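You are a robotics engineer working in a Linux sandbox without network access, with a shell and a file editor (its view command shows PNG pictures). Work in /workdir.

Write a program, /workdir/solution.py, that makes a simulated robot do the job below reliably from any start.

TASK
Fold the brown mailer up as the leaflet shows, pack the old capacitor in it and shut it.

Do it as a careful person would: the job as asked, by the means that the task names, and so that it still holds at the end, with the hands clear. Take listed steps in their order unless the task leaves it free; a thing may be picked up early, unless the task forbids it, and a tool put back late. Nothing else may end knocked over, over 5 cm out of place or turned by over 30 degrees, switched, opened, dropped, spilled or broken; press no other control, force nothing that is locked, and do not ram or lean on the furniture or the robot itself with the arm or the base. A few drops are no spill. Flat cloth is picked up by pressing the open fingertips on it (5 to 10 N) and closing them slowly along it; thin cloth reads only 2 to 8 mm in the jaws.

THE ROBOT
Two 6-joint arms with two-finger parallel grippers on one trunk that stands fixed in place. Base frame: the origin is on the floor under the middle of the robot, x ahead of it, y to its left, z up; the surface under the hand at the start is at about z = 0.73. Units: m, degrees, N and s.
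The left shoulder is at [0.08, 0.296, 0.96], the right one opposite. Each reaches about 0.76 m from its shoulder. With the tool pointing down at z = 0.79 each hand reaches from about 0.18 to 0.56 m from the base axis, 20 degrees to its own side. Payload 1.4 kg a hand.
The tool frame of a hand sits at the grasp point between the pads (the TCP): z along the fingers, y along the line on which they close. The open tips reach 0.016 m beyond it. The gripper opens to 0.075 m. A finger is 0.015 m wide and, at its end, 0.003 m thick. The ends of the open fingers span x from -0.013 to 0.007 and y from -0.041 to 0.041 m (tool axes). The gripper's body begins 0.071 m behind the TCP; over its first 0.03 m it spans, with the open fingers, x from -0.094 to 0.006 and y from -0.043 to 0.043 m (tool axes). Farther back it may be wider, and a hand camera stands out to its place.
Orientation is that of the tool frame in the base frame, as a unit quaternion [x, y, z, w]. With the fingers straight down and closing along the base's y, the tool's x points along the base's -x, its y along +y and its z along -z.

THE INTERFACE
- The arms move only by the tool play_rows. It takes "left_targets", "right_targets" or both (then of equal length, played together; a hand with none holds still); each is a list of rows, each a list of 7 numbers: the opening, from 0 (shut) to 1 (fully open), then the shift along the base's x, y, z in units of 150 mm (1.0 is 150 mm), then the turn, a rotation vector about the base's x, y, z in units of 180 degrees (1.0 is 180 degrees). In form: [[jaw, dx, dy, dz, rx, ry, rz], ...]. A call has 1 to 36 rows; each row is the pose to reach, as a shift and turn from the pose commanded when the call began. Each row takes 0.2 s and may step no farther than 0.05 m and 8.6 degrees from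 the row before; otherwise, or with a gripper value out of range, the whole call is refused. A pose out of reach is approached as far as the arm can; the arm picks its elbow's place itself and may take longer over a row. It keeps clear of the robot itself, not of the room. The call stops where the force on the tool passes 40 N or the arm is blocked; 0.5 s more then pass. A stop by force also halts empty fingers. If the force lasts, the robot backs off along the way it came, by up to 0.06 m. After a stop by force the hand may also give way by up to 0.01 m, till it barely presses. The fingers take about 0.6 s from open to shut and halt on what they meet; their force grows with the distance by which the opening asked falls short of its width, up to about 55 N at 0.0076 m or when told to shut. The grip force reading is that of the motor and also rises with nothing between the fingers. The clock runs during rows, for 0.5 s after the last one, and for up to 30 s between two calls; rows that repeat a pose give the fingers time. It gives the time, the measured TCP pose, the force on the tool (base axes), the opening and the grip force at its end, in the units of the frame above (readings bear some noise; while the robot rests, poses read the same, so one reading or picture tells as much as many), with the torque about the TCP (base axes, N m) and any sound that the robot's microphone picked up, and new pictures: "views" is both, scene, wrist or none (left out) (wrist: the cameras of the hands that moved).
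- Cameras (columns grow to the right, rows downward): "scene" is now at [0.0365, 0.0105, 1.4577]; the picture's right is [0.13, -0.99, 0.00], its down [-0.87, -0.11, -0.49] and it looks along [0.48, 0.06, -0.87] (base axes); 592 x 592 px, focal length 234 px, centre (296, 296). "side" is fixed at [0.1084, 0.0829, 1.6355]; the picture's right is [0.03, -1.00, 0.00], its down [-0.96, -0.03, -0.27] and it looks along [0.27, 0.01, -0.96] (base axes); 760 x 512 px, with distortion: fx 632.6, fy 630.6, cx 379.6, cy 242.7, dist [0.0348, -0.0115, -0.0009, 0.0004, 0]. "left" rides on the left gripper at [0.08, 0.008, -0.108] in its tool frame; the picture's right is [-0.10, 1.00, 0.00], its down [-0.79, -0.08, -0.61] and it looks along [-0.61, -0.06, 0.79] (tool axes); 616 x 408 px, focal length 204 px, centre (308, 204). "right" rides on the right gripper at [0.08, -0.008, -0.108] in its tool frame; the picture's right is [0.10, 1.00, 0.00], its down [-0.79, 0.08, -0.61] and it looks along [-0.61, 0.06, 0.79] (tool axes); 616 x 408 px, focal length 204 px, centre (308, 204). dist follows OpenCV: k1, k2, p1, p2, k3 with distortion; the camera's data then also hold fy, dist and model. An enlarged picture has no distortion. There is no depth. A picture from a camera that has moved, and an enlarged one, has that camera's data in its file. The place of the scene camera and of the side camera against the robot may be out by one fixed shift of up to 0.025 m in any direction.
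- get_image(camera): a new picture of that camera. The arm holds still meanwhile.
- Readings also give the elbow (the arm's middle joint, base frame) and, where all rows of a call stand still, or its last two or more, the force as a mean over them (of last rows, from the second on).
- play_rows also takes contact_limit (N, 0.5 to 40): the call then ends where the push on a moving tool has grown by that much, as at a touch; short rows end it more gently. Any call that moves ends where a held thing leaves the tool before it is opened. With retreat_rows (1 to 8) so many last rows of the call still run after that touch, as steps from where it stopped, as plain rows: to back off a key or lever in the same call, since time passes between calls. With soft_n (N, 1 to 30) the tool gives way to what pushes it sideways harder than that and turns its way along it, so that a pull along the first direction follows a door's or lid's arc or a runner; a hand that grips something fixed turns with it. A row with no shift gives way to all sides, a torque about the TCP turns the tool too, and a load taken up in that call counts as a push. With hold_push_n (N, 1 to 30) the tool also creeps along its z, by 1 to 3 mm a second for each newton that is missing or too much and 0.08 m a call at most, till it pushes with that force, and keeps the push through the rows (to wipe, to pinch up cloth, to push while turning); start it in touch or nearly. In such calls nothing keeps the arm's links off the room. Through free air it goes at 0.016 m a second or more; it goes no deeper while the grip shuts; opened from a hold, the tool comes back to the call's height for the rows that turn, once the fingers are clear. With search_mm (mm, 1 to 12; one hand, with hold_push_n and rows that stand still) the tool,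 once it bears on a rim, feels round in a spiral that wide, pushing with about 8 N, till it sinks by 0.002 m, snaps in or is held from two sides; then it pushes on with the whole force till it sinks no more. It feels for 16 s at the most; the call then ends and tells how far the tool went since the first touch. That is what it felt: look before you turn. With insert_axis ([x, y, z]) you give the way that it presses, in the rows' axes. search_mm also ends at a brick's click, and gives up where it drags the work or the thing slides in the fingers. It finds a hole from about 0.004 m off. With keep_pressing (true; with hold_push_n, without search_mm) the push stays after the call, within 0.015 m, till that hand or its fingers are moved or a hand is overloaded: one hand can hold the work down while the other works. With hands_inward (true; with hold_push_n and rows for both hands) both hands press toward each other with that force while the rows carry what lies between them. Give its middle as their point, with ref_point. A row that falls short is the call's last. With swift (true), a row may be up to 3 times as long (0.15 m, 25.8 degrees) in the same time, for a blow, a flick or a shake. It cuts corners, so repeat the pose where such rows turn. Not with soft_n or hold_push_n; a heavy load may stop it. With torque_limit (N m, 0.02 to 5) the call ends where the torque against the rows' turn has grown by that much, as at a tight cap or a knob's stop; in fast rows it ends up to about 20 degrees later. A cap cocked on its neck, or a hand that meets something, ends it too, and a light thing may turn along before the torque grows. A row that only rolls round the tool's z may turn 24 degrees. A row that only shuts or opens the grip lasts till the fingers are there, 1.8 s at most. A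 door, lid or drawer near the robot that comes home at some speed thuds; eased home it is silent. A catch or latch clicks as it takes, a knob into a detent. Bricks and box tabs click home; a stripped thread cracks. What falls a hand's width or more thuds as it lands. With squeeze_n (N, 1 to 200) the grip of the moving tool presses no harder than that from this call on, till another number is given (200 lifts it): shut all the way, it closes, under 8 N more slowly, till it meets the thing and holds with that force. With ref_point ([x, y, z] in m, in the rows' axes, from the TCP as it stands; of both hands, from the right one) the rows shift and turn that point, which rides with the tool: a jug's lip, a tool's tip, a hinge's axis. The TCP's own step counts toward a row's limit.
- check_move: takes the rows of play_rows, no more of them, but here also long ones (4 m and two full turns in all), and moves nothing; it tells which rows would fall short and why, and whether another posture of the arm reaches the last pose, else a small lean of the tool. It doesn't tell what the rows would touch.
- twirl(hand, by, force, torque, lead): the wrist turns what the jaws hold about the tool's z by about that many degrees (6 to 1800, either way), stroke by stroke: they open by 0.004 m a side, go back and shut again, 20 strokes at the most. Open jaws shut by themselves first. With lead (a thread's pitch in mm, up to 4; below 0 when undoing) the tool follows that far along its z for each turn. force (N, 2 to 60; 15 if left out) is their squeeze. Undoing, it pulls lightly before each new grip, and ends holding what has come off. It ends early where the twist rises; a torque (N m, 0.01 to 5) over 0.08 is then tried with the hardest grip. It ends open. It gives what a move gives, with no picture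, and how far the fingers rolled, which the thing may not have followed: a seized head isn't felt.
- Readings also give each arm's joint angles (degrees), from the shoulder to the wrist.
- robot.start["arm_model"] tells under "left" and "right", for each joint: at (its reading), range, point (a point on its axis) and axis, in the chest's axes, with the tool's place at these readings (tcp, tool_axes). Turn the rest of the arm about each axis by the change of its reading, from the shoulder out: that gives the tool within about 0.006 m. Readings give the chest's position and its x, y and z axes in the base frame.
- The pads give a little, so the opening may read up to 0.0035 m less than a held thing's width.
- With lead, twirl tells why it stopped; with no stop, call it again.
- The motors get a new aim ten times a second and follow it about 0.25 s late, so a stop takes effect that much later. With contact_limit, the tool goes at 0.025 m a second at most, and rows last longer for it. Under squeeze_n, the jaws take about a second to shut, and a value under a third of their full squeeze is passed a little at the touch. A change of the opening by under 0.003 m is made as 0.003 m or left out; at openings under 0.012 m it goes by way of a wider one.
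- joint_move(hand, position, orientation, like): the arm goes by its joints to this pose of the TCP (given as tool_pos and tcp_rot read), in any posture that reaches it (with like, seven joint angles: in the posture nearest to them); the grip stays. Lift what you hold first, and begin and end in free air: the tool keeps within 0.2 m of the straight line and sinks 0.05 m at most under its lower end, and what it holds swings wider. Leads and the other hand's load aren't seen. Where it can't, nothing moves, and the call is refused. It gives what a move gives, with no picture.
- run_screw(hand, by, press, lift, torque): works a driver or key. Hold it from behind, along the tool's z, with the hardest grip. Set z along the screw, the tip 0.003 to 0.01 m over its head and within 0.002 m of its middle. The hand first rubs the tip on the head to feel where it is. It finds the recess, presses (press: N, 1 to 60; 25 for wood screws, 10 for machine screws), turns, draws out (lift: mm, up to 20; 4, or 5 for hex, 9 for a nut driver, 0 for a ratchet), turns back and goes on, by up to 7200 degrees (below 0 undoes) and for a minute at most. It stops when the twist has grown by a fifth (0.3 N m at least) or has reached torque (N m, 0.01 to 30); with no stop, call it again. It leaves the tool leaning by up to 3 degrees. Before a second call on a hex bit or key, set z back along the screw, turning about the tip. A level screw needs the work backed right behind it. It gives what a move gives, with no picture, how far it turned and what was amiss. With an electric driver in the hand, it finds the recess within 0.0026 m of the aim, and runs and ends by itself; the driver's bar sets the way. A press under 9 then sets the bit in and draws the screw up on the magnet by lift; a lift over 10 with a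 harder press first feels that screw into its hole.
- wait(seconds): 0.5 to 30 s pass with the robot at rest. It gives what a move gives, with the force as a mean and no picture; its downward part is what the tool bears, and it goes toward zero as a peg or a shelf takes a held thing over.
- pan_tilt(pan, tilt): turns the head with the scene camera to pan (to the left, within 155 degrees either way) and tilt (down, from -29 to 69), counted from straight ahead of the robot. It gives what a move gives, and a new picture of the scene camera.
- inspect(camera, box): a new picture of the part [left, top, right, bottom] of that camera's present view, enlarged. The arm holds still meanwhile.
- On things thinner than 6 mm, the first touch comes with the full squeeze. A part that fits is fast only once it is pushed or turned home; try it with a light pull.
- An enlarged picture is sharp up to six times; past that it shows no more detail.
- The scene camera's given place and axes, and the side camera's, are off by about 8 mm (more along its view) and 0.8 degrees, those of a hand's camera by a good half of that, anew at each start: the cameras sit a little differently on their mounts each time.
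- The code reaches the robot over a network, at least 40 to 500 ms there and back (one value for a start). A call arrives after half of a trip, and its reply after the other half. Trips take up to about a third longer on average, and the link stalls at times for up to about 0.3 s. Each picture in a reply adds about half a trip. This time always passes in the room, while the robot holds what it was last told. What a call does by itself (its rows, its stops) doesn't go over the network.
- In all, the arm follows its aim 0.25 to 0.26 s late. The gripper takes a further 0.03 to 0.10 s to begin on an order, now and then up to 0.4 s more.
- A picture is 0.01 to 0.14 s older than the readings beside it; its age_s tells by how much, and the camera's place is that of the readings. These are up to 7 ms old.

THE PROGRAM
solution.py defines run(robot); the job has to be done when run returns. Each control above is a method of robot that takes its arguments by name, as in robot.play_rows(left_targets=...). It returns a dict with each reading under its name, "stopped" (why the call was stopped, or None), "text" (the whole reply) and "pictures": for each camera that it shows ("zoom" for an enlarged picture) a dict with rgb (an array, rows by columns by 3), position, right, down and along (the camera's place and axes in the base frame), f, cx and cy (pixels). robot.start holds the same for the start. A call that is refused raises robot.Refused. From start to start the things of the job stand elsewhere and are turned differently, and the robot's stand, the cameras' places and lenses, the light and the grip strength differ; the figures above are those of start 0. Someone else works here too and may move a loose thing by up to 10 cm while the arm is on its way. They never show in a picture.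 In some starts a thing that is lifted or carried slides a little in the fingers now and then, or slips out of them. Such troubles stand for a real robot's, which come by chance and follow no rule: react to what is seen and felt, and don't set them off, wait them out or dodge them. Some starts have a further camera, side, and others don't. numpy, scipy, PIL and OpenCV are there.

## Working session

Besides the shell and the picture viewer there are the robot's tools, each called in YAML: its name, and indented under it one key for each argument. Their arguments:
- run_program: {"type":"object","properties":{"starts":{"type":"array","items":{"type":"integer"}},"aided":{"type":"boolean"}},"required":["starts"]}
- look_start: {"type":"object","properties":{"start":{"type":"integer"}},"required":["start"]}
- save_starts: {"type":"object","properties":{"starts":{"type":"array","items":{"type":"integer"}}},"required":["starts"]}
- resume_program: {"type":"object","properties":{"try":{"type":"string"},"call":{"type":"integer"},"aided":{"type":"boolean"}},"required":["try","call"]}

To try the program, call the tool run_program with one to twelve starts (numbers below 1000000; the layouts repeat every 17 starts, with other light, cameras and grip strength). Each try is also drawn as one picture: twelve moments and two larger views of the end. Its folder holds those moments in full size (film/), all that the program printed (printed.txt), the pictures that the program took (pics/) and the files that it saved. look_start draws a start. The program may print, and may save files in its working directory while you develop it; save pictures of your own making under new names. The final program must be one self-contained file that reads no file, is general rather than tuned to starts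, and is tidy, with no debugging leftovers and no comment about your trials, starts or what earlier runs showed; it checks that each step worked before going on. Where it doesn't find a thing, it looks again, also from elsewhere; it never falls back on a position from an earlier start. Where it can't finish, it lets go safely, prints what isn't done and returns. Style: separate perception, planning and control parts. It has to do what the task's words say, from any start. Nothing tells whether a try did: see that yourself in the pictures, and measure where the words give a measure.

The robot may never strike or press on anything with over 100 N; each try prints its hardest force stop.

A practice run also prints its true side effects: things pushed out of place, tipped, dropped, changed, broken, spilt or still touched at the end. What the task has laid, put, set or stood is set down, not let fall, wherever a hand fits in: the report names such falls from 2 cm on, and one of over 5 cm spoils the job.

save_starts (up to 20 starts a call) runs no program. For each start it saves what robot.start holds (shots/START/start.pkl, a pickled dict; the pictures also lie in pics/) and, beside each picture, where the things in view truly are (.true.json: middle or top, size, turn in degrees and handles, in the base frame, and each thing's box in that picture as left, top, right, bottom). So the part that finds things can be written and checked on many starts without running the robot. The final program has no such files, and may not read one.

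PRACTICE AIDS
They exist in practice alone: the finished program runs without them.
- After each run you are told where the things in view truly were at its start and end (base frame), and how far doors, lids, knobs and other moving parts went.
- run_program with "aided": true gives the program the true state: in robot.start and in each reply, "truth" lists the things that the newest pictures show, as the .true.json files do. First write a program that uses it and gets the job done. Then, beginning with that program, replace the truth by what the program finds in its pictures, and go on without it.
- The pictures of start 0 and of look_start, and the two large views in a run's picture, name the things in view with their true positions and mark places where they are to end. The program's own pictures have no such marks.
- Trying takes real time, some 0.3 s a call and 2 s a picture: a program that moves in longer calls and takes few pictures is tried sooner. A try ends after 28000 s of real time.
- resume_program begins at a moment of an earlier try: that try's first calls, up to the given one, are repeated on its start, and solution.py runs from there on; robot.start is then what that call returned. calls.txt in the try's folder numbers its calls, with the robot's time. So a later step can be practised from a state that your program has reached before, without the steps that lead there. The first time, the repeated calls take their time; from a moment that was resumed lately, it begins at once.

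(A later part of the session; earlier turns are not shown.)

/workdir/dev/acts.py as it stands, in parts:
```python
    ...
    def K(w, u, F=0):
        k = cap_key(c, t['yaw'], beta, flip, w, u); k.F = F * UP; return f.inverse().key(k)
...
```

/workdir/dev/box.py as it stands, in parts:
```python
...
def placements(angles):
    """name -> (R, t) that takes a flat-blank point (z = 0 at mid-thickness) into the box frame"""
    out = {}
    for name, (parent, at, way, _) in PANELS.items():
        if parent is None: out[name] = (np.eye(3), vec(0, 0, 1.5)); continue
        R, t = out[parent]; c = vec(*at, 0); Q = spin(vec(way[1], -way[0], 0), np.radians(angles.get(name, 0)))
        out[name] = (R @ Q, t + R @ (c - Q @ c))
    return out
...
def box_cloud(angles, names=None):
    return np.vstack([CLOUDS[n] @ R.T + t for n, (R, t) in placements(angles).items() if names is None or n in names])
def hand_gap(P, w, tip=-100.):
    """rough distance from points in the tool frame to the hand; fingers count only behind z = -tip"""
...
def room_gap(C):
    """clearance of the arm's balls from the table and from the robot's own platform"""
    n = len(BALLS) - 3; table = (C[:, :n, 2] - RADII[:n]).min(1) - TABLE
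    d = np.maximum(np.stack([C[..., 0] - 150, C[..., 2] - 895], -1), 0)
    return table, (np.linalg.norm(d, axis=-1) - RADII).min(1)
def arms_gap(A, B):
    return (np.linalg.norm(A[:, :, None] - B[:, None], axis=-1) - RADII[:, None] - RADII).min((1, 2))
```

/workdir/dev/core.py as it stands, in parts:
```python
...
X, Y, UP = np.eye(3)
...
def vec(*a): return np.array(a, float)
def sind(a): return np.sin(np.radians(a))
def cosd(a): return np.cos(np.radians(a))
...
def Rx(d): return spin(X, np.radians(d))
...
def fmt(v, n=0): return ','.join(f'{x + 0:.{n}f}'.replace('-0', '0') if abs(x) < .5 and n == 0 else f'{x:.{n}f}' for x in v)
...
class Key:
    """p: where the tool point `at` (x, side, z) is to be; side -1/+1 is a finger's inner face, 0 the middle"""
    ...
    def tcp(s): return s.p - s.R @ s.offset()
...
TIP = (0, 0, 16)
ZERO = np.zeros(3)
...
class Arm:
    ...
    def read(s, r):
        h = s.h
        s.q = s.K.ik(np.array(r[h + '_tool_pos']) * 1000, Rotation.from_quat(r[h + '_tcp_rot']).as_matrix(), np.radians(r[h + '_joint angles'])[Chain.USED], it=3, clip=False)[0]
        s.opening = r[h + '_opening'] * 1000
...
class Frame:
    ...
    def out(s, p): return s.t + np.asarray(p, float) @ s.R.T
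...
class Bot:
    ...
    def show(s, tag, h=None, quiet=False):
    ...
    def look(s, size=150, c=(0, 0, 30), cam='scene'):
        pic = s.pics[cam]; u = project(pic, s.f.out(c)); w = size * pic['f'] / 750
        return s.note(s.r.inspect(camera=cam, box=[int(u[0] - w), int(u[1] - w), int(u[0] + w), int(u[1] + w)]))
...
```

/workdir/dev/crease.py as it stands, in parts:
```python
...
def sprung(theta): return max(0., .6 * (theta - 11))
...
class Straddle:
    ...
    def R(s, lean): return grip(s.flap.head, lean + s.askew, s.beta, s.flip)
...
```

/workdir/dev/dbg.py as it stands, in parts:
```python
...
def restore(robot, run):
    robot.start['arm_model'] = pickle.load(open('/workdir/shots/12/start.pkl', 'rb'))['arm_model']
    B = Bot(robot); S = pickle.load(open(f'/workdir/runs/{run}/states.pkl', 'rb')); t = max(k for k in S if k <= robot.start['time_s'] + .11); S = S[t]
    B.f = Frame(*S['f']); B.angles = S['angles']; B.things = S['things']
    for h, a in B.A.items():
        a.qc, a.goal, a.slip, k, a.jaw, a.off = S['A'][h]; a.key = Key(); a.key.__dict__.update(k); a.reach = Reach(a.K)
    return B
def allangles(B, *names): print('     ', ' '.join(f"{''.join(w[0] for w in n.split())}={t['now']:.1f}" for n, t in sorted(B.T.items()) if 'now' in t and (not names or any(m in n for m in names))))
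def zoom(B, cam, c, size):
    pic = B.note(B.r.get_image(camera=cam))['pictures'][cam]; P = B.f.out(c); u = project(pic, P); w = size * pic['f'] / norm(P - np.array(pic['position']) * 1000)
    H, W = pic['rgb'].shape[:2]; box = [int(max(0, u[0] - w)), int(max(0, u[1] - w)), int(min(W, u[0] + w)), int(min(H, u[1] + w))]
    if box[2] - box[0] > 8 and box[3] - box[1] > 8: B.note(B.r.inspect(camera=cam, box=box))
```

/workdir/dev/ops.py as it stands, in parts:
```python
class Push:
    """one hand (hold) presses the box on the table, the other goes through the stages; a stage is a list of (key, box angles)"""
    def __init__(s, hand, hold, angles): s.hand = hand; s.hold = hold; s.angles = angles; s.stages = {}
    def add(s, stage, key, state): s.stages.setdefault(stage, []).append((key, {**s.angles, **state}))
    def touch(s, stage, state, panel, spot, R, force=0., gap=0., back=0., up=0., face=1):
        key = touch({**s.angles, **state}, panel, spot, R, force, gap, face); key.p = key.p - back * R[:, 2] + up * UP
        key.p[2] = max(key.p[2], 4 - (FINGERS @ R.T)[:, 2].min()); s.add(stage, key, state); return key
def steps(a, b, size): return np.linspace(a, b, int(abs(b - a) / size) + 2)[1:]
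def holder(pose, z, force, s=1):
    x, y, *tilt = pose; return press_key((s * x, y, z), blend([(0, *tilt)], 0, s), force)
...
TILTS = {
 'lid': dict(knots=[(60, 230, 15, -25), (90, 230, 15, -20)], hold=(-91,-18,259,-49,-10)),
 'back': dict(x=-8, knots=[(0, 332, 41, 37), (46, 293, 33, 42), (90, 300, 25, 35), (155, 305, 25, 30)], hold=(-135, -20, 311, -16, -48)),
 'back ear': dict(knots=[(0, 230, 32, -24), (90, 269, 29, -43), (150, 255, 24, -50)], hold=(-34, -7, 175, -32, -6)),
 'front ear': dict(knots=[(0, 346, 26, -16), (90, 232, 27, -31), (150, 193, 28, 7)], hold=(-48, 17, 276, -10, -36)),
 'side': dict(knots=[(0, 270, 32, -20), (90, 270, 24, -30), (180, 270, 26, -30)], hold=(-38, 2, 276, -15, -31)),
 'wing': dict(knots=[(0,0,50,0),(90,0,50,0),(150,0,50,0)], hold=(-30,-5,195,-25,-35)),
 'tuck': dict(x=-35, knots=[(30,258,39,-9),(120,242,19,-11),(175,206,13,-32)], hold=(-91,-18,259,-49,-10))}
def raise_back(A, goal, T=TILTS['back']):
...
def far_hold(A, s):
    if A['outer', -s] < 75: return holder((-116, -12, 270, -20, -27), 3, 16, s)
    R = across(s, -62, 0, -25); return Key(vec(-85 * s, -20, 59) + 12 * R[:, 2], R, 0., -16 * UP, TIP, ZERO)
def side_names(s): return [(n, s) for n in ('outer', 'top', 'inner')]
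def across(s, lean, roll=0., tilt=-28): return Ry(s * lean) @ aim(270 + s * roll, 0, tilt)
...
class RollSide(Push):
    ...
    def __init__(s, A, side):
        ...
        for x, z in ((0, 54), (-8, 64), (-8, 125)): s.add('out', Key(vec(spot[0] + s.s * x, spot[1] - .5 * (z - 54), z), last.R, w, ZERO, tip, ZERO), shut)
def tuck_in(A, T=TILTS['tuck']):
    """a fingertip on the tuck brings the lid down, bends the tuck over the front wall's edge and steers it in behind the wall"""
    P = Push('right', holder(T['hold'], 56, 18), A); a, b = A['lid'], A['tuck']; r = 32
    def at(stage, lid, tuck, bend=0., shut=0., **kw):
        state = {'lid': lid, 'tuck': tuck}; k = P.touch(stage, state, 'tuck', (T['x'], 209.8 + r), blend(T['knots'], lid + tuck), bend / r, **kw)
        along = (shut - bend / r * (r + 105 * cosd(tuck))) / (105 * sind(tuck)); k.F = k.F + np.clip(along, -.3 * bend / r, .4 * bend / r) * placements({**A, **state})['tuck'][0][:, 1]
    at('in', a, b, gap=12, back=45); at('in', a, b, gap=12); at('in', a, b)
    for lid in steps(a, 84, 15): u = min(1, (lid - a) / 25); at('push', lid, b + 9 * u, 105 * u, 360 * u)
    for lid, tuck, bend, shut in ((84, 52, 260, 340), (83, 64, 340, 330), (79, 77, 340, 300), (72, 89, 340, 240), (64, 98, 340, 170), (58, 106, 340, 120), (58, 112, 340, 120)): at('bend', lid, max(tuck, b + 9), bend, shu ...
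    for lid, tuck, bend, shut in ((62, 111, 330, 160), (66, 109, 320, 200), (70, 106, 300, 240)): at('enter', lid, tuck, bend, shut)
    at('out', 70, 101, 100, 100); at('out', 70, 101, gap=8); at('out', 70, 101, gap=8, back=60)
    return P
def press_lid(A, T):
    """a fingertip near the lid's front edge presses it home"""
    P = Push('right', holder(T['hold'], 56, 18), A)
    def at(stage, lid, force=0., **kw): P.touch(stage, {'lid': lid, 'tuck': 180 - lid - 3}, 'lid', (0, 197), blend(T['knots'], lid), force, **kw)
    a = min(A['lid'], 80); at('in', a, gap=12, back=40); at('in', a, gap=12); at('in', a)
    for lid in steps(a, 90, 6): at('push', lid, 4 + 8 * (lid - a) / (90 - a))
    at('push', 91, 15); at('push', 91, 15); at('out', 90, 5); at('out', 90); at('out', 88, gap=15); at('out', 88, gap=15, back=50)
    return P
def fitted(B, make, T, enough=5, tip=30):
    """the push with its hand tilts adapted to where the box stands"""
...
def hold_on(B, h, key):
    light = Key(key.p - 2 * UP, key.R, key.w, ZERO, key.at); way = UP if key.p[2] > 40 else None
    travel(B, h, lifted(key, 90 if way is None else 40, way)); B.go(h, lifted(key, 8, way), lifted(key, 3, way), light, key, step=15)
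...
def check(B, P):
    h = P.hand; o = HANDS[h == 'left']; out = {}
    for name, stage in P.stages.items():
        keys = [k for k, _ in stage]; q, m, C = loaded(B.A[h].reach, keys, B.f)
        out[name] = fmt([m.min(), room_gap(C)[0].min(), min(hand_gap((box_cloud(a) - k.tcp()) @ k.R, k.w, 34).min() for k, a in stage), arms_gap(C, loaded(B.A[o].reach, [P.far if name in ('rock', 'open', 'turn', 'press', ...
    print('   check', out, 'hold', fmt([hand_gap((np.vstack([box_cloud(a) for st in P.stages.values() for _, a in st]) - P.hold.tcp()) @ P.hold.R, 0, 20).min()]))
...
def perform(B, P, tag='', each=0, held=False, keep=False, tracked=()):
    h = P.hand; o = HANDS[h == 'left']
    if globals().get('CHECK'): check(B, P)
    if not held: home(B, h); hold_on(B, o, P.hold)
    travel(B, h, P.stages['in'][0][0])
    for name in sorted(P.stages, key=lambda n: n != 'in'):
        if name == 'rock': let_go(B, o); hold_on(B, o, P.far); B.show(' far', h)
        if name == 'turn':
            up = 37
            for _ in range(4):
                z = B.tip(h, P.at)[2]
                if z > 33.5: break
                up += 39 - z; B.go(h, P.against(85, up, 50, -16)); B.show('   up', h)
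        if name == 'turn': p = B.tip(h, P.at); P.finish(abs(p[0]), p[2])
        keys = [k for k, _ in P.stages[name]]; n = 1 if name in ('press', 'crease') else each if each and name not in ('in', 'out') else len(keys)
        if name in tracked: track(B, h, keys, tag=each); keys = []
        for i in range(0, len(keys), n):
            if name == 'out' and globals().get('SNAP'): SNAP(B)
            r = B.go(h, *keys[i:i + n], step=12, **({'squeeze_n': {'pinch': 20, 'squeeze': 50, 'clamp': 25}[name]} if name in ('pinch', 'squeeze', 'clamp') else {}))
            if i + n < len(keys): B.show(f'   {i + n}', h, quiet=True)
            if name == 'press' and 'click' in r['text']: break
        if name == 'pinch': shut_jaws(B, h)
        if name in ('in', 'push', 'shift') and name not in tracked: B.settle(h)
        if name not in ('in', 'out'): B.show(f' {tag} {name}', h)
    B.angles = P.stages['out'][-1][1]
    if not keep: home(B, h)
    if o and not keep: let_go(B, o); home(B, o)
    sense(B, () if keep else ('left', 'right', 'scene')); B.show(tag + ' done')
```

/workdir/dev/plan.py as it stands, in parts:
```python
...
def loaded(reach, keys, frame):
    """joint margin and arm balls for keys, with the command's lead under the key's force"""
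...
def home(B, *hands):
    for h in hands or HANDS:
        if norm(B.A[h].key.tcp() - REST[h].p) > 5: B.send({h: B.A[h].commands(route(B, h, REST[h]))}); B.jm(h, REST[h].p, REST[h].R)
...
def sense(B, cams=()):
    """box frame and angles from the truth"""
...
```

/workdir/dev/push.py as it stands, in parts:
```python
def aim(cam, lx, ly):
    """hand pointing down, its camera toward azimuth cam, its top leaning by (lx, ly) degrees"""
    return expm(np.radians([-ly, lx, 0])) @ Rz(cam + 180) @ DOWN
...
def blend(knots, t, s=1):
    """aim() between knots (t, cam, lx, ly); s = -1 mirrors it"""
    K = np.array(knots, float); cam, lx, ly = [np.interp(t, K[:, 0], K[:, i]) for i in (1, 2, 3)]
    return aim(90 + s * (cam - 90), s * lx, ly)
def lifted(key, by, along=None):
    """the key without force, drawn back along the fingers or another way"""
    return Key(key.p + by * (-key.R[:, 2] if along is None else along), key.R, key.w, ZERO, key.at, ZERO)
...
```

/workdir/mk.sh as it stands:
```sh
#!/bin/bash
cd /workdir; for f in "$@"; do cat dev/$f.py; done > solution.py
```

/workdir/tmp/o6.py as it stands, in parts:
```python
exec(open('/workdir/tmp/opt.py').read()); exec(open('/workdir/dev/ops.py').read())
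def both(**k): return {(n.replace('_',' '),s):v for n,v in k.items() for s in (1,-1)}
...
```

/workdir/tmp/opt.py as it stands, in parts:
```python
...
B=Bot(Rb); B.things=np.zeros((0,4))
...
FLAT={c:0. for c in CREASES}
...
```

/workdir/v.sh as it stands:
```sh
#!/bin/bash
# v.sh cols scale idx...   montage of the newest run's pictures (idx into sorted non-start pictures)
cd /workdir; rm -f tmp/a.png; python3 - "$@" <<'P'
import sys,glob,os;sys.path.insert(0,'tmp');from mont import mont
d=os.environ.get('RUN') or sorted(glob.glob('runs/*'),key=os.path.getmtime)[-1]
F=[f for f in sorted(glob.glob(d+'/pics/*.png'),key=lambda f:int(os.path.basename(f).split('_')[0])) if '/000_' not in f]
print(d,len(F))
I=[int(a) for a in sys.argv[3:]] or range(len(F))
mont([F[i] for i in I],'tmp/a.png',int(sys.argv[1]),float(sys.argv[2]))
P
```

```bash
cd /workdir
python3 - <<'P'
s=open('dev/ops.py').read()
a=s.index("def tuck_in("); b=s.index("def press_lid(")
s=s[:a]+'''def fold_tuck(A, T):
    """the jaws take the tuck from its free edge and bend it forward"""
    P = Push('right', None, A); K = np.array(T['knots'], float); a = A['tuck']; goal = T['goal']; rest = sprung(goal)
    def at(stage, tuck, w=0., load=0., back=0.):
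        state = {'tuck': tuck}; Q, t = placements({**A, **state})['tuck']; R = Q @ Rx(-90) @ aim(T['cam'], K[0, 2], 0)
        P.add(stage, Key(t + Q @ vec(T['x'], 221, 0) - back * R[:, 2], R, w, load * vec(0, 2, -6), TIP, load * 340 * X), state)
    at('in', a, 60, back=60); at('in', a, 60)
    for _ in range(3): at('pinch', a)
    for t in steps(a, goal, 12): at('push', t, load=min(1, (t - a) / 20))
    for t in steps(goal, rest, 15): at('out', t, load=(t - rest) / (goal - rest))
    at('out', rest, 45); at('out', rest, 45); at('out', rest, 45, back=60)
    return P
def hinge_hold(A, T):
    x, y, *tilt = T['hold']; k = touch({**A, 'lid': 58}, 'lid', (x, y), blend([(0, *tilt)], 0)); k.F = vec(0, -8, -19); return k
def tuck_in(A, T):
    """a fingertip on the tuck brings the lid down and steers the tuck in behind the front wall"""
    P = Push('right', hinge_hold(A, T), A); a, b = A['lid'], A['tuck']; r = 30
    def at(stage, lid, tuck, shut=0., **kw):
        state = {'lid': lid, 'tuck': tuck}; push = min(340, 7.4 * (tuck - b)) / r; k = P.touch(stage, state, 'tuck', (T['x'], 209.8 + r), blend(T['knots'], lid + tuck), push, **kw)
        along = (shut - push * (r + 105 * cosd(tuck))) / (105 * sind(tuck)); k.F = k.F + np.clip(along, -.4 * push, .4 * push) * placements({**A, **state})['tuck'][0][:, 1]
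    at('in', a, b, gap=12, back=45); at('in', a, b, gap=12); at('in', a, b)
    for lid in steps(a, 56, 12): u = min(1, (lid - a) / 20); at('push', lid, b + 20 * u, 340 * u)
    for tuck in steps(b + 20, 112, 10): at('bend', 56, tuck, 80)
    for lid, tuck in ((60, 112), (64, 111), (68, 109), (71, 107)): at('enter', lid, tuck, 120)
    for tuck, gap, back in ((b + 25, 0, 0), (b, 0, 0), (b, 10, 0), (b, 10, 50)):
        at('out', 71, tuck, 0); P.stages['out'][-1] = (lifted(lifted(touch({**A, 'lid': 71, 'tuck': 100}, 'tuck', (T['x'], 209.8 + r), blend(T['knots'], 178), 7.4 * (tuck - b) / r, gap), back), 0), {**A, 'lid': 71, 'tuck': 100})
    return P
'''+s[b:]
s=s.replace(" 'tuck': dict(x=-35, knots=[(30,258,39,-9),(120,242,19,-11),(175,206,13,-32)], hold=(-91,-18,259,-49,-10))}"," 'fold tuck': dict(x=20, cam=180, goal=106, knots=[(0, 0, 25, 0)]),\n 'tuck': dict(x=10, knots=[(60,258,30,-9),(130,242,19,-15),(175,206,13,-32)], hold=(-10,117,259,-45,0))}")
open('dev/ops.py','w').write(s)
P
cat > tmp/t1.py <<'P'
exec(open('/workdir/tmp/opt.py').read()); exec(open('/workdir/dev/ops.py').read())
def both(**k): return {(n.replace('_',' '),s):v for n,v in k.items() for s in (1,-1)}
A4={**FLAT,'front':90,'back':90,'tuck':30,**both(outer=90,top=90,inner=90,back_ear=90,front_ear=90,wing=90)}
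for fr in (Frame([420,0,730],-100),Frame([420,0,730],-90)):
  B.f=fr
  for cam in (0,180):
   for lean in (0,20,35,50):
    P=fold_tuck(A4,dict(x=20,cam=cam,goal=106,knots=[(0,0,lean,0)])); out={}
    for n,stg in P.stages.items():
        keys=[k for k,_ in stg]; q,m,C=loaded(B.A['right'].reach,keys,fr); t,b=room_gap(C); out[n]=fmt([m.min(),t.min(),b.min(),min(hand_gap((box_cloud(a)-k.tcp())@k.R,k.w,45).min() for k,a in stg)])
        if n=='push': qq=q[-1].round()
    print(fr.yaw,cam,lean,out,qq)
P
python3 tmp/t1.py
```

```text
-100 0 0 {'in': '15,222,221,30', 'pinch': '18,222,221,11', 'push': '-32,68,43,11', 'out': '-3,100,46,11'} [  56.   75.  100. -120.  151. -122.]
-100 0 20 {'in': '41,219,217,30', 'pinch': '41,219,226,6', 'push': '-30,67,35,6', 'out': '-10,99,36,6'} [  52.   68.  120. -118.  130. -109.]
-100 0 35 {'in': '56,194,212,30', 'pinch': '56,194,225,1', 'push': '-32,70,34,1', 'out': '-15,98,33,1'} [  47.   65.  130. -120.  110. -104.]
-100 0 50 {'in': '42,159,203,29', 'pinch': '45,159,203,0', 'push': '-32,71,42,0', 'out': '-18,98,42,0'} [  38.   63.  137. -120.   87. -102.]
-100 180 0 {'in': '-20,222,213,30', 'pinch': '-16,222,217,11', 'push': '-44,68,34,11', 'out': '-20,100,34,11'} [  50.   70.  122. -132.  146.   65.]
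-100 180 20 {'in': '-7,193,206,30', 'pinch': '-6,193,220,0', 'push': '-39,75,40,-5', 'out': '-20,101,39,0'} [  40.   65.  134. -127.  118.   76.]
-100 180 35 {'in': '-2,166,202,20', 'pinch': '-2,166,202,0', 'push': '-34,84,58,-11', 'out': '-19,101,57,-3'} [  31.   62.  137. -122.   95.   80.]
-100 180 50 {'in': '-1,137,184,5', 'pinch': '-1,137,184,0', 'push': '-27,89,88,-11', 'out': '-15,103,87,-5'} [  23.   58.  136. -115.   72.   81.]
-90 0 0 {'in': '21,222,227,30', 'pinch': '22,222,229,11', 'push': '-28,68,41,11', 'out': '-4,100,42,11'} [  55.   71.  109. -116.  142. -111.]
-90 0 20 {'in': '42,219,227,30', 'pinch': '42,219,229,6', 'push': '-31,67,38,6', 'out': '-12,99,38,6'} [  49.   67.  125. -119.  117. -104.]
-90 0 35 {'in': '52,194,227,30', 'pinch': '53,194,228,1', 'push': '-32,70,43,1', 'out': '-17,98,42,1'} [  42.   65.  132. -120.   96. -101.]
-90 0 50 {'in': '31,159,218,29', 'pinch': '35,159,218,0', 'push': '-31,71,59,0', 'out': '-17,98,59,0'} [  33.   63.  135. -119.   72.  -99.]
-90 180 0 {'in': '-7,222,227,30', 'pinch': '-5,222,233,11', 'push': '-39,68,39,11', 'out': '-17,100,39,11'} [  46.   68.  127. -127.  134.   74.]
-90 180 20 {'in': '4,193,227,30', 'pinch': '4,193,231,0', 'push': '-36,75,55,-5', 'out': '-19,101,55,0'} [  35.   65.  134. -124.  104.   81.]
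-90 180 35 {'in': '8,166,218,20', 'pinch': '8,166,218,0', 'push': '-31,84,81,-11', 'out': '-16,101,81,-3'} [  26.   62.  134. -119.   80.   83.]
-90 180 50 {'in': '9,137,208,5', 'pinch': '9,137,208,0', 'push': '-22,89,115,-11', 'out': '-9,103,115,-5'} [  19.   59.  130. -110.   59.   84.]
```

```bash
cd /workdir && python3 - <<'P'
s=open('dev/ops.py').read()
a=s.index("def fold_tuck("); b=s.index("def hinge_hold(")
s=s[:a]+'''def fold_tuck(A, T):
    """the jaws take the tuck from its free edge and bend it forward, tilting the lid back"""
    P = Push('right', holder(T['hold'], 35, 17), A); _, slope, skew, _ = T['knots'][0]; a = A['tuck']; goal = T['goal']; rest = sprung(goal); lean = slope - goal
    def at(stage, lid, tuck, w=0., load=0., back=0.):
        state = {'lid': lid, 'tuck': tuck}; Q, t = placements({**A, **state})['tuck']; R = Q @ Rx(-90) @ aim(0, skew, 0); Q0 = placements({**A, **state})['lid'][0]
        P.add(stage, Key(t + Q @ vec(T['x'], 223, 0) - back * R[:, 2], R, w, -6.3 * load * Q0[:, 2], TIP, 340 * load * X), state)
    at('in', A['lid'], a, 60, back=60); at('in', A['lid'], a, 60)
    for _ in range(3): at('pinch', A['lid'], a)
    for u in np.linspace(0, 1, 8)[1:]: at('push', A['lid'] + (lean - A['lid']) * u, a + (goal - a) * u, load=min(1, 3 * u))
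    at('push', lean, goal, load=1)
    for u in (.7, .35, 0): at('out', lean * (.4 + .6 * u), rest + (goal - rest) * u, load=u)
    for back in (0, 0, 55): at('out', lean * .4, rest, 45, back=back)
    return P
'''+s[b:]
s=s.replace(" 'fold tuck': dict(x=20, cam=180, goal=106, knots=[(0, 0, 25, 0)]),"," 'fold tuck': dict(x=30, goal=106, knots=[(0, 66, 10, 0)], hold=(0, 0, 230, -45, -15)),")
open('dev/ops.py','w').write(s)
P
cat > tmp/t1.py <<'P'
exec(open('/workdir/tmp/opt.py').read()); exec(open('/workdir/dev/ops.py').read())
def both(**k): return {(n.replace('_',' '),s):v for n,v in k.items() for s in (1,-1)}
A4={**FLAT,'front':90,'back':90,'tuck':30,**both(outer=90,top=90,inner=90,back_ear=90,front_ear=90,wing=90)}
for fr in (Frame([420,0,730],-100),Frame([420,0,730],-90),Frame([420,0,730],-80)):
  B.f=fr
  P=fitted(B,lambda T:fold_tuck(A4,T),TILTS['fold tuck'],tip=48); check(B,P)
  P=fitted(B,lambda T:tuck_in({**A4,'tuck':58,'lid':-15},T),TILTS['tuck'],tip=26); check(B,P)
P
python3 tmp/t1.py
```

```text
  fitted -29->7 [[16, 16, 0], [32, -16, 8]]
   check {'in': '50,215,30,98', 'pinch': '50,215,0,98', 'push': '11,114,0,52', 'out': '32,137,0,65'} hold -16
  fitted -3->6 [[0, 0, 0], [0, 0, 0], [16, -8, 0], [32, -8, -8]]
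   check {'in': '16,234,15,88', 'push': '23,158,15,78', 'bend': '21,142,12,63', 'enter': '15,114,11,59', 'out': '10,115,13,60'} hold -16
  fitted -29->7 [[16, 16, 0], [32, -16, 8]]
   check {'in': '48,215,30,98', 'pinch': '48,215,0,98', 'push': '10,114,0,52', 'out': '30,137,0,65'} hold -16
  fitted 7->7 
   check {'in': '7,234,15,61', 'push': '18,157,15,64', 'bend': '21,135,9,99', 'enter': '14,106,6,95', 'out': '11,107,9,99'} hold -15
  fitted -29->7 [[16, 16, 0], [32, -16, 8]]
   check {'in': '46,215,30,98', 'pinch': '46,215,0,98', 'push': '9,114,0,52', 'out': '29,137,0,65'} hold -16
  fitted -6->7 [[-16, 8, -8], [0, 0, 0], [0, 0, 0], [0, 0, 0]]
   check {'in': '16,214,12,65', 'push': '22,157,15,67', 'bend': '29,135,9,99', 'enter': '26,106,6,95', 'out': '26,107,9,99'} hold -15
```

```bash
cd /workdir && cat > tmp/t1.py <<'P'
exec(open('/workdir/tmp/opt.py').read()); exec(open('/workdir/dev/ops.py').read())
def both(**k): return {(n.replace('_',' '),s):v for n,v in k.items() for s in (1,-1)}
A4={**FLAT,'front':90,'back':90,'tuck':30,**both(outer=90,top=90,inner=90,back_ear=90,front_ear=90,wing=90)}
B.f=Frame([420,0,730],-90); out=[]
for cam in range(180,331,15):
  for lx in range(-60,-19,5):
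    for ly in range(-45,1,5):
      T=dict(x=35,goal=106,knots=[(0,66,15,0)],hold=(0,-3,cam,lx,ly)); P=fold_tuck(A4,T)
      hb=hand_gap((box_cloud(A4)-P.hold.tcp())@P.hold.R,0,16).min()
      if hb<9: continue
      q,m,H=loaded(B.A['left'].reach,[P.hold],B.f); C=loaded(B.A['right'].reach,[k for s_ in P.stages.values() for k,_ in s_],B.f)[2]
      g=arms_gap(C,H).min(); out.append((round(min(hb,m[0],(g-30)/2)),round(hb),round(m[0]),round(g),cam,lx,ly))
print(sorted(out)[::-1][:8])
P
python3 tmp/t1.py
```

```text
[(-19, 10, 9, -8, 195, -50, -30), (-20, 10, 11, -9, 180, -35, -35), (-20, 10, 7, -10, 240, -40, -45), (-21, 10, 7, -12, 225, -45, -40), (-21, 9, 15, -12, 180, -25, -40), (-22, 15, 12, -15, 180, -35, -30), (-22, 12, 13, -14, 180, -30, -35), (-22, 11, 11, -15, 180, -40, -30)]
```

```bash
cd /workdir && ls runs/072_start12/pics runs/072_start12/film | tr '\n' ' '; python3 - <<'P'
import pickle,numpy as np
S=pickle.load(open('/workdir/runs/072_start12/states.pkl','rb'))
for t in sorted(S):
    if 940<t<956: a=S[t]['A']['left']; k=a[3]; f=S[t]['f']; print(t, k['p'].round(), k['F'].round(), f[0].round(), round(f[1]))
P
./v.sh 3 0.7 -1 -3 -4
```

```text
runs/072_start12/film: 00_843s.png 01_843s.png 02_843s.png 03_845s.png 04_891s.png 05_891s.png 06_895s.png 07_895s.png 08_941s.png 09_980s.png 10_980s.png 11_980s.png  runs/072_start12/pics: 465_scene.json 465_scene.png 467_scene.json 467_scene.png 490_left.json 490_left.png 491_right.json 491_right.png 492_scene.json 492_scene.png 511_left.json 511_left.png 512_right.json 512_right.png 513_scene.json 513_scene.png 514_zoom.json 514_zoom.png 537_zoom.json 537_zoom.png 540_scene.json 540_scene.png 541_zoom.json 541_zoom.png 944.2 [440. 105. 830.] [0. 0. 0.] [442.  12. 730.] -100
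947.0 [440. 105. 790.] [  0.   0. -18.] [442.  12. 730.] -100
950.1 [440. 105. 790.] [  0.   0. -18.] [442.  12. 730.] -100
952.1 [440. 105. 790.] [  0.   0. -18.] [442.  12. 730.] -100
953.7 [440. 105. 790.] [  0.   0. -18.] [442.  12. 730.] -100
955.3 [440. 105. 790.] [  0.   0. -18.] [442.  12. 730.] -100
runs/072_start12 12
```

View /workdir/tmp/a.png

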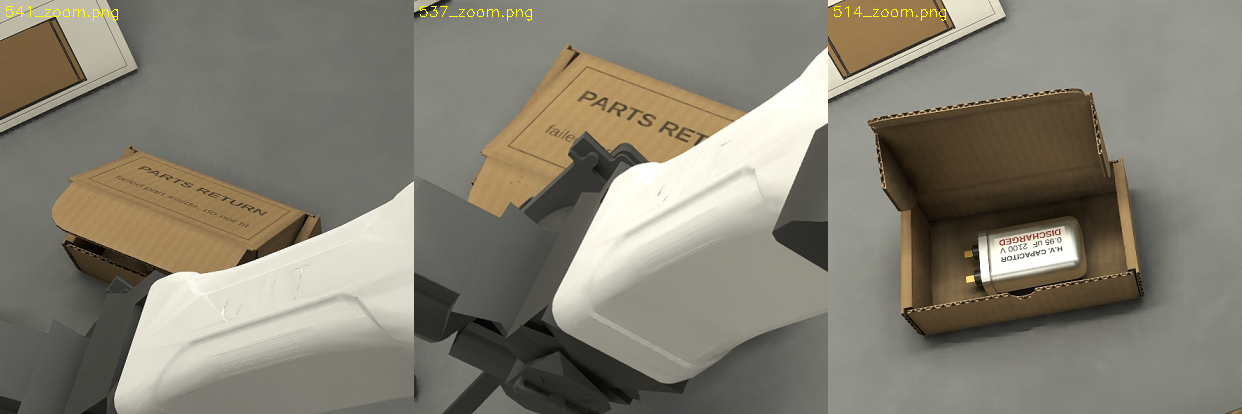

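```bash
cd /workdir && python3 - <<'P'
s=open('dev/ops.py').read()
s=s.replace("P = Push('right', holder(T['hold'], 35, 17), A); _, slope","P = Push('right', ridge_hold(1, *T['hold']), A); _, slope")
s=s.replace("""    R = across(s, -62, 0, -25); return Key(vec(-85 * s, -20, 59) + 12 * R[:, 2], R, 0., -16 * UP, TIP, ZERO)
""","""    return ridge_hold(s, -85, -20, 0, -62, -25)
def ridge_hold(s, x, y, roll, lean, tilt):
    R = across(s, lean, roll, tilt); return Key(vec(x * s, y, 59) + 12 * R[:, 2], R, 0., -18 * UP, TIP, ZERO)
""")
s=s.replace("knots=[(0, 66, 10, 0)], hold=(0, 0, 230, -45, -15))","knots=[(0, 66, 20, 0)], hold=(-85, -20, 0, -62, -20))").replace("'fold tuck': dict(x=30","'fold tuck': dict(x=35")
s=s.replace("    if not held: home(B, h); hold_on(B, o, P.hold)\n","    if not held: home(B, h)\n    if not held and P.late is None: hold_on(B, o, P.hold); B.show(' hold', o)\n")
s=s.replace("        if name == 'rock': let_go","        if name == P.late: hold_on(B, o, P.hold); B.show(' hold', o)\n        if name == 'rock': let_go")
s=s.replace("    def __init__(s, hand, hold, angles): s.hand","    late = None\n    def __init__(s, hand, hold, angles): s.hand")
s=s.replace("a, b = A['lid'], A['tuck']; r = 30\n","a, b = A['lid'], A['tuck']; r = 30; P.late = 'bend'\n")
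s=s.replace("{'pinch': 20, 'squeeze'","{'pinch': 30, 'squeeze'")
s=s.replace("P = Push('right', holder(T['hold'], 56, 18), A)\n    def at(stage, lid, force","P = Push('right', hinge_hold(A, T), A)\n    def at(stage, lid, force")
s=s.replace("(90, 230, 15, -20)], hold=(-91,-18,259,-49,-10))","(90, 230, 15, -20)], hold=(-10,117,259,-45,0))")
s=s.replace("        if name == P.late: hold_on(B, o, P.hold)","        if name == P.late: B.angles = P.stages['push'][-1][1]; hold_on(B, o, P.hold)")
open('dev/ops.py','w').write(s)
P
cat > tmp/t1.py <<'P'
exec(open('/workdir/tmp/opt.py').read()); exec(open('/workdir/dev/ops.py').read())
def both(**k): return {(n.replace('_',' '),s):v for n,v in k.items() for s in (1,-1)}
A4={**FLAT,'front':90,'back':90,'tuck':30,**both(outer=90,top=90,inner=90,back_ear=90,front_ear=90,wing=90)}
for fr in (Frame([440,12,730],-100),Frame([420,0,730],-90),Frame([420,0,730],-80)):
  B.f=fr
  P=fitted(B,lambda T:fold_tuck(A4,T),TILTS['fold tuck'],tip=48); check(B,P)
  P=fitted(B,lambda T:press_lid({**A4,'tuck':100,'lid':70},T),TILTS['lid']); check(B,P)
P
python3 tmp/t1.py; grep -n "94[0-3]\.. s" runs/072_start12/calls.txt
```

```text
  fitted 6->6 
   check {'in': '38,221,30,157', 'pinch': '38,221,0,157', 'push': '29,131,0,102', 'out': '32,154,0,117'} hold 4
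  fitted -5->6 [[0, 0, 0], [0, 0, 0], [16, -8, -8]]
   check {'in': '30,149,23,79', 'push': '25,117,23,74', 'out': '29,118,25,75'} hold 12
  fitted 7->7 
   check {'in': '44,221,30,157', 'pinch': '44,221,0,157', 'push': '32,131,0,102', 'out': '35,154,0,117'} hold 4
  fitted 9->9 
   check {'in': '41,149,23,77', 'push': '27,117,23,76', 'out': '36,118,25,76'} hold 11
  fitted 7->7 
   check {'in': '43,221,30,157', 'pinch': '43,221,0,157', 'push': '32,131,0,102', 'out': '35,154,0,117'} hold 4
  fitted 12->12 
   check {'in': '52,149,23,77', 'push': '29,117,23,76', 'out': '35,118,25,76'} hold 11
450:450 940.3 s get_image
451:451 940.7 s get_image
452:452 941.2 s inspect
```

```bash
cd /workdir && sed -i 's/knots=\[(0, 66, 20, 0)\]/knots=[(0, 76, 20, 0)]/' dev/ops.py && cat > dev/e2.py <<'P'
def run(robot):
    t0=time.time(); B=restore(robot,'072_start12'); sense(B,('scene',)); globals()['CHECK']=1; allangles(B)
    perform(B,fitted(B,lambda T:fold_tuck(B.angles,T),TILTS['fold tuck'],tip=48),'fold',2); B.look(170)
    globals()['SNAP']=lambda B:zoom(B,'right',(0,-50,60),90)
    perform(B,fitted(B,lambda T:tuck_in(B.angles,T),TILTS['tuck'],tip=26),'tuck',1,keep=True); allangles(B)
    B.look(170)
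    if B.angles['lid']>62:
        perform(B,fitted(B,lambda T:press_lid(B.angles,T),TILTS['lid']),'lid',1,held=True); allangles(B); B.look(170)
P
./mk.sh core box plan crease push acts ops dbg e2
```

```text
(no output)
```

resume_program:
  try: "072_start12"
  call: 451
  aided: true

```text
start 12: the program ran to its end; ended at 1062 s after 78 calls; force stops 0; side effects: none; picture: runs/073_start12/film.png
truly, at the start (base frame, m): brown mailer middle [0.408, -0.046, 0.731], turned -96.0 degrees; old capacitor middle [0.505, -0.298, 0.746], turned -76.0 degrees; brown mailer inside top [0.412, -0.046, 0.733], turned -96.0 degrees; brown mailer left front ear middle [0.343, 0.076, 0.731], turned to -0.0 degrees (shut 90.0, open 0.0); brown mailer left outer wall middle [0.421, 0.073, 0.731], turned to -0.0 degrees (shut 90.0, open 0.0); brown mailer front wall middle [0.329, -0.037, 0.731], turned to 0.0 degrees (shut 90.0, open 0.0); brown mailer left wall top middle [0.424, 0.101, 0.731], turned to 0.0 degrees (shut 90.0, open 0.0); brown mailer left inner wall middle [0.427, 0.129, 0.731], turned to 0.0 degrees (shut 90.0, open 0.0); brown mailer left back ear middle [0.498, 0.059, 0.731], turned to 0.0 degrees (shut 90.0, open 0.0); brown mailer right inner wall middle [0.389, -0.221, 0.731], turned to 0.0 degrees (shut 90.0, open 0.0); brown mailer right front ear middle [0.318, -0.15, 0.731], turned to -0.0 degrees (shut 90.0, open 0.0); brown mailer right wall top middle [0.392, -0.193, 0.731], turned to 0.0 degrees (shut 90.0, open 0.0); brown mailer back wall middle [0.487, -0.054, 0.731], turned to -0.0 degrees (shut 90.0, open 0.0); brown mailer right outer wall middle [0.395, -0.164, 0.731], turned to -0.0 degrees (shut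 90.0, open 0.0); brown mailer right back ear middle [0.473, -0.167, 0.731], turned to 0.0 degrees (shut 90.0, open 0.0); brown mailer left lid wing middle [0.577, 0.037, 0.731], turned to 0.0 degrees (shut 90.0, open 0.0)
truly, at the end (base frame, m): brown mailer middle [0.442, 0.012, 0.731], turned -100.0 degrees; old capacitor middle [0.437, 0.014, 0.749], turned 82.0 degrees; brown mailer inside top [0.446, 0.012, 0.733], turned -100.0 degrees; brown mailer left lid wing middle [0.454, 0.093, 0.798], turned to 92.0 degrees (shut 90.0, open 0.0); brown mailer left wall top middle [0.457, 0.101, 0.783], turned to 87.0 degrees (shut 90.0, open 0.0); brown mailer right lid wing middle [0.427, -0.069, 0.798], turned to 89.7 degrees (shut 90.0, open 0.0); brown mailer tuck flap middle [0.388, 0.021, 0.842], turned to 38.3 degrees (shut 90.0, open 0.0); brown mailer right wall top middle [0.427, -0.077, 0.782], turned to 92.4 degrees (shut 90.0, open 0.0); brown mailer left outer wall middle [0.458, 0.104, 0.757], turned to 89.5 degrees (shut 90.0, open 0.0); brown mailer left inner wall middle [0.456, 0.097, 0.758], turned to 92.2 degrees (shut 90.0, open 0.0); brown mailer right front ear middle [0.397, -0.072, 0.755], turned to 89.5 degrees (shut 90.0, open 0.0); brown mailer right outer wall middle [0.426, -0.08, 0.757], turned to 89.5 degrees (shut 90.0, open 0.0); brown mailer right inner wall middle [0.428, -0.073, 0.757], turned to 86.8 degrees (shut 90.0, open 0.0); brown mailer front wall middle [0.389, 0.021, 0.757], turned to 90.9 degrees (shut 90.0, open 0.0); brown mailer lid middle [0.452, 0.011, 0.813], turned to 53.5 degrees (shut 90.0, open 0.0); brown mailer back wall middle [0.495, 0.003, 0.757], turned to 91.3 degrees (shut 90.0, open 0.0)
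truly, parts that move: brown mailer left front ear turns from 90 (shut) to 0 (open) degrees: -0 at the start, -0 to -0 on the way, -0 at the end; brown mailer left outer wall turns from 90 (shut) to 0 (open) degrees: -0 at the start, -0 to 90 on the way, 89.5 at the end; brown mailer front wall turns from 90 (shut) to 0 (open) degrees: 0 at the start, 0 to 91.5 on the way, 90.9 at the end; brown mailer left wall top turns from 90 (shut) to 0 (open) degrees: 0 at the start, 0 to 88.4 on the way, 87 at the end; brown mailer left inner wall turns from 90 (shut) to 0 (open) degrees: 0 at the start, 0 to 94.9 on the way, 92.2 at the end; brown mailer left back ear turns from 90 (shut) to 0 (open) degrees: 0 at the start, 0 to 0 on the way, 0 at the end; brown mailer right inner wall turns from 90 (shut) to 0 (open) degrees: 0 at the start, 0 to 86.8 on the way, 86.8 at the end; brown mailer right front ear turns from 90 (shut) to 0 (open) degrees: -0 at the start, -0 to 89.5 on the way, 89.5 at the end
      bw=90.4 fw=89.5 liw=94.9 llw=92.0 low=89.5 lwt=84.3 l=0.5 riw=86.7 rlw=89.7 row=89.5 rwt=92.5 tf=28.8
  fitted 7->7 
   check {'in': '37,221,30,157', 'pinch': '37,221,0,157', 'push': '30,121,0,93', 'out': '34,144,0,111'} hold 4
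 hold p -71,-15,51 e 4,1,-2 F -1,-1,-18 | bw=90 fw=90 liw=94 llw=92 low=90 lwt=86 riw=87 rlw=90 row=90 rwt=92 tf=29 @949
 fold pinch p 32,48,170 e -3,3,1 F 0,1,-2 w 2 |  @962
   2 p 33,62,164 e -2,3,-2 F 2,1,5 w 2 | bw=88 l=-6 tf=51 @964
   4 p 33,76,160 e -2,4,0 F 2,1,3 w 2 | bw=86 l=-12 tf=72 @966
   6 p 33,88,154 e -2,2,2 F 2,2,0 w 2 | l=-18 tf=93 @968
 fold push p 33,94,150 e -2,2,3 F 3,0,-2 w 2 | l=-23 tf=105 @971
fold done | bw=89 liw=92 l=-9 tf=58 @989
  fitted -6->5 [[0, 0, 0], [16, 0, 0], [16, -8, -8], [16, -8, -8]]
   check {'in': '12,234,16,84', 'push': '19,160,16,80', 'bend': '25,135,14,81', 'enter': '17,103,14,77', 'out': '11,104,17,78'} hold -16
   1 p 11,21,166 e 1,-6,-6 F 0,-1,-2 | bw=91 l=4 rfe=90 tf=68 @1000
   2 p 12,-3,149 e 2,-6,-10 F 1,-1,-3 | l=16 tf=79 @1001
   3 p 12,-16,140 e 2,0,-6 F 0,0,-5 | l=24 @1003
   4 p 13,-31,126 e 3,2,-6 F 0,0,-3 | l=34 @1004
   5 p 14,-41,112 e 4,6,-3 F -1,1,-4 | l=43 tf=81 @1005
 tuck push p 13,-55,93 e 3,2,-3 F 0,0,-1 | l=54 tf=77 @1009
 hold p -8,38,58 e 2,-10,-7 F -1,-8,-16 | l=85 tf=52 @1015
 tuck bend p 26,7,101 e 16,52,17 F 0,0,0 |  @1020
 tuck enter p 20,7,91 e 10,59,33 F 1,-2,2 | tf=50 @1024
tuck done |  @1030
      bw=91.5 fw=90.4 liw=92.2 llw=92.0 low=89.5 lwt=87.0 l=85.4 rfe=89.5 riw=86.7 rlw=89.7 row=89.5 rwt=92.5 tf=50.1
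  fitted -5->6 [[0, 0, 0], [0, 0, 0], [16, -8, -8]]
   check {'in': '30,132,24,78', 'push': '26,114,22,74', 'out': '29,116,24,74'} hold 14
   1 p 5,-43,59 e 5,-4,-3 F -2,0,-11 | fw=91 tf=40 @1038
   2 p 5,-42,60 e 5,-3,6 F -4,2,-18 | l=87 tf=32 @1039
   3 p 4,-42,61 e 4,-3,9 F -5,3,-23 | tf=28 @1040
 lid push p 5,-45,57 e 5,-5,5 F -10,7,-32 | tf=20 @1044
lid done | l=54 tf=38 @1060
      bw=91.3 fw=90.9 liw=92.2 llw=92.0 low=89.5 lwt=87.0 l=53.5 rfe=89.5 riw=86.8 rlw=89.7 row=89.5 rwt=92.4 tf=38.3
```

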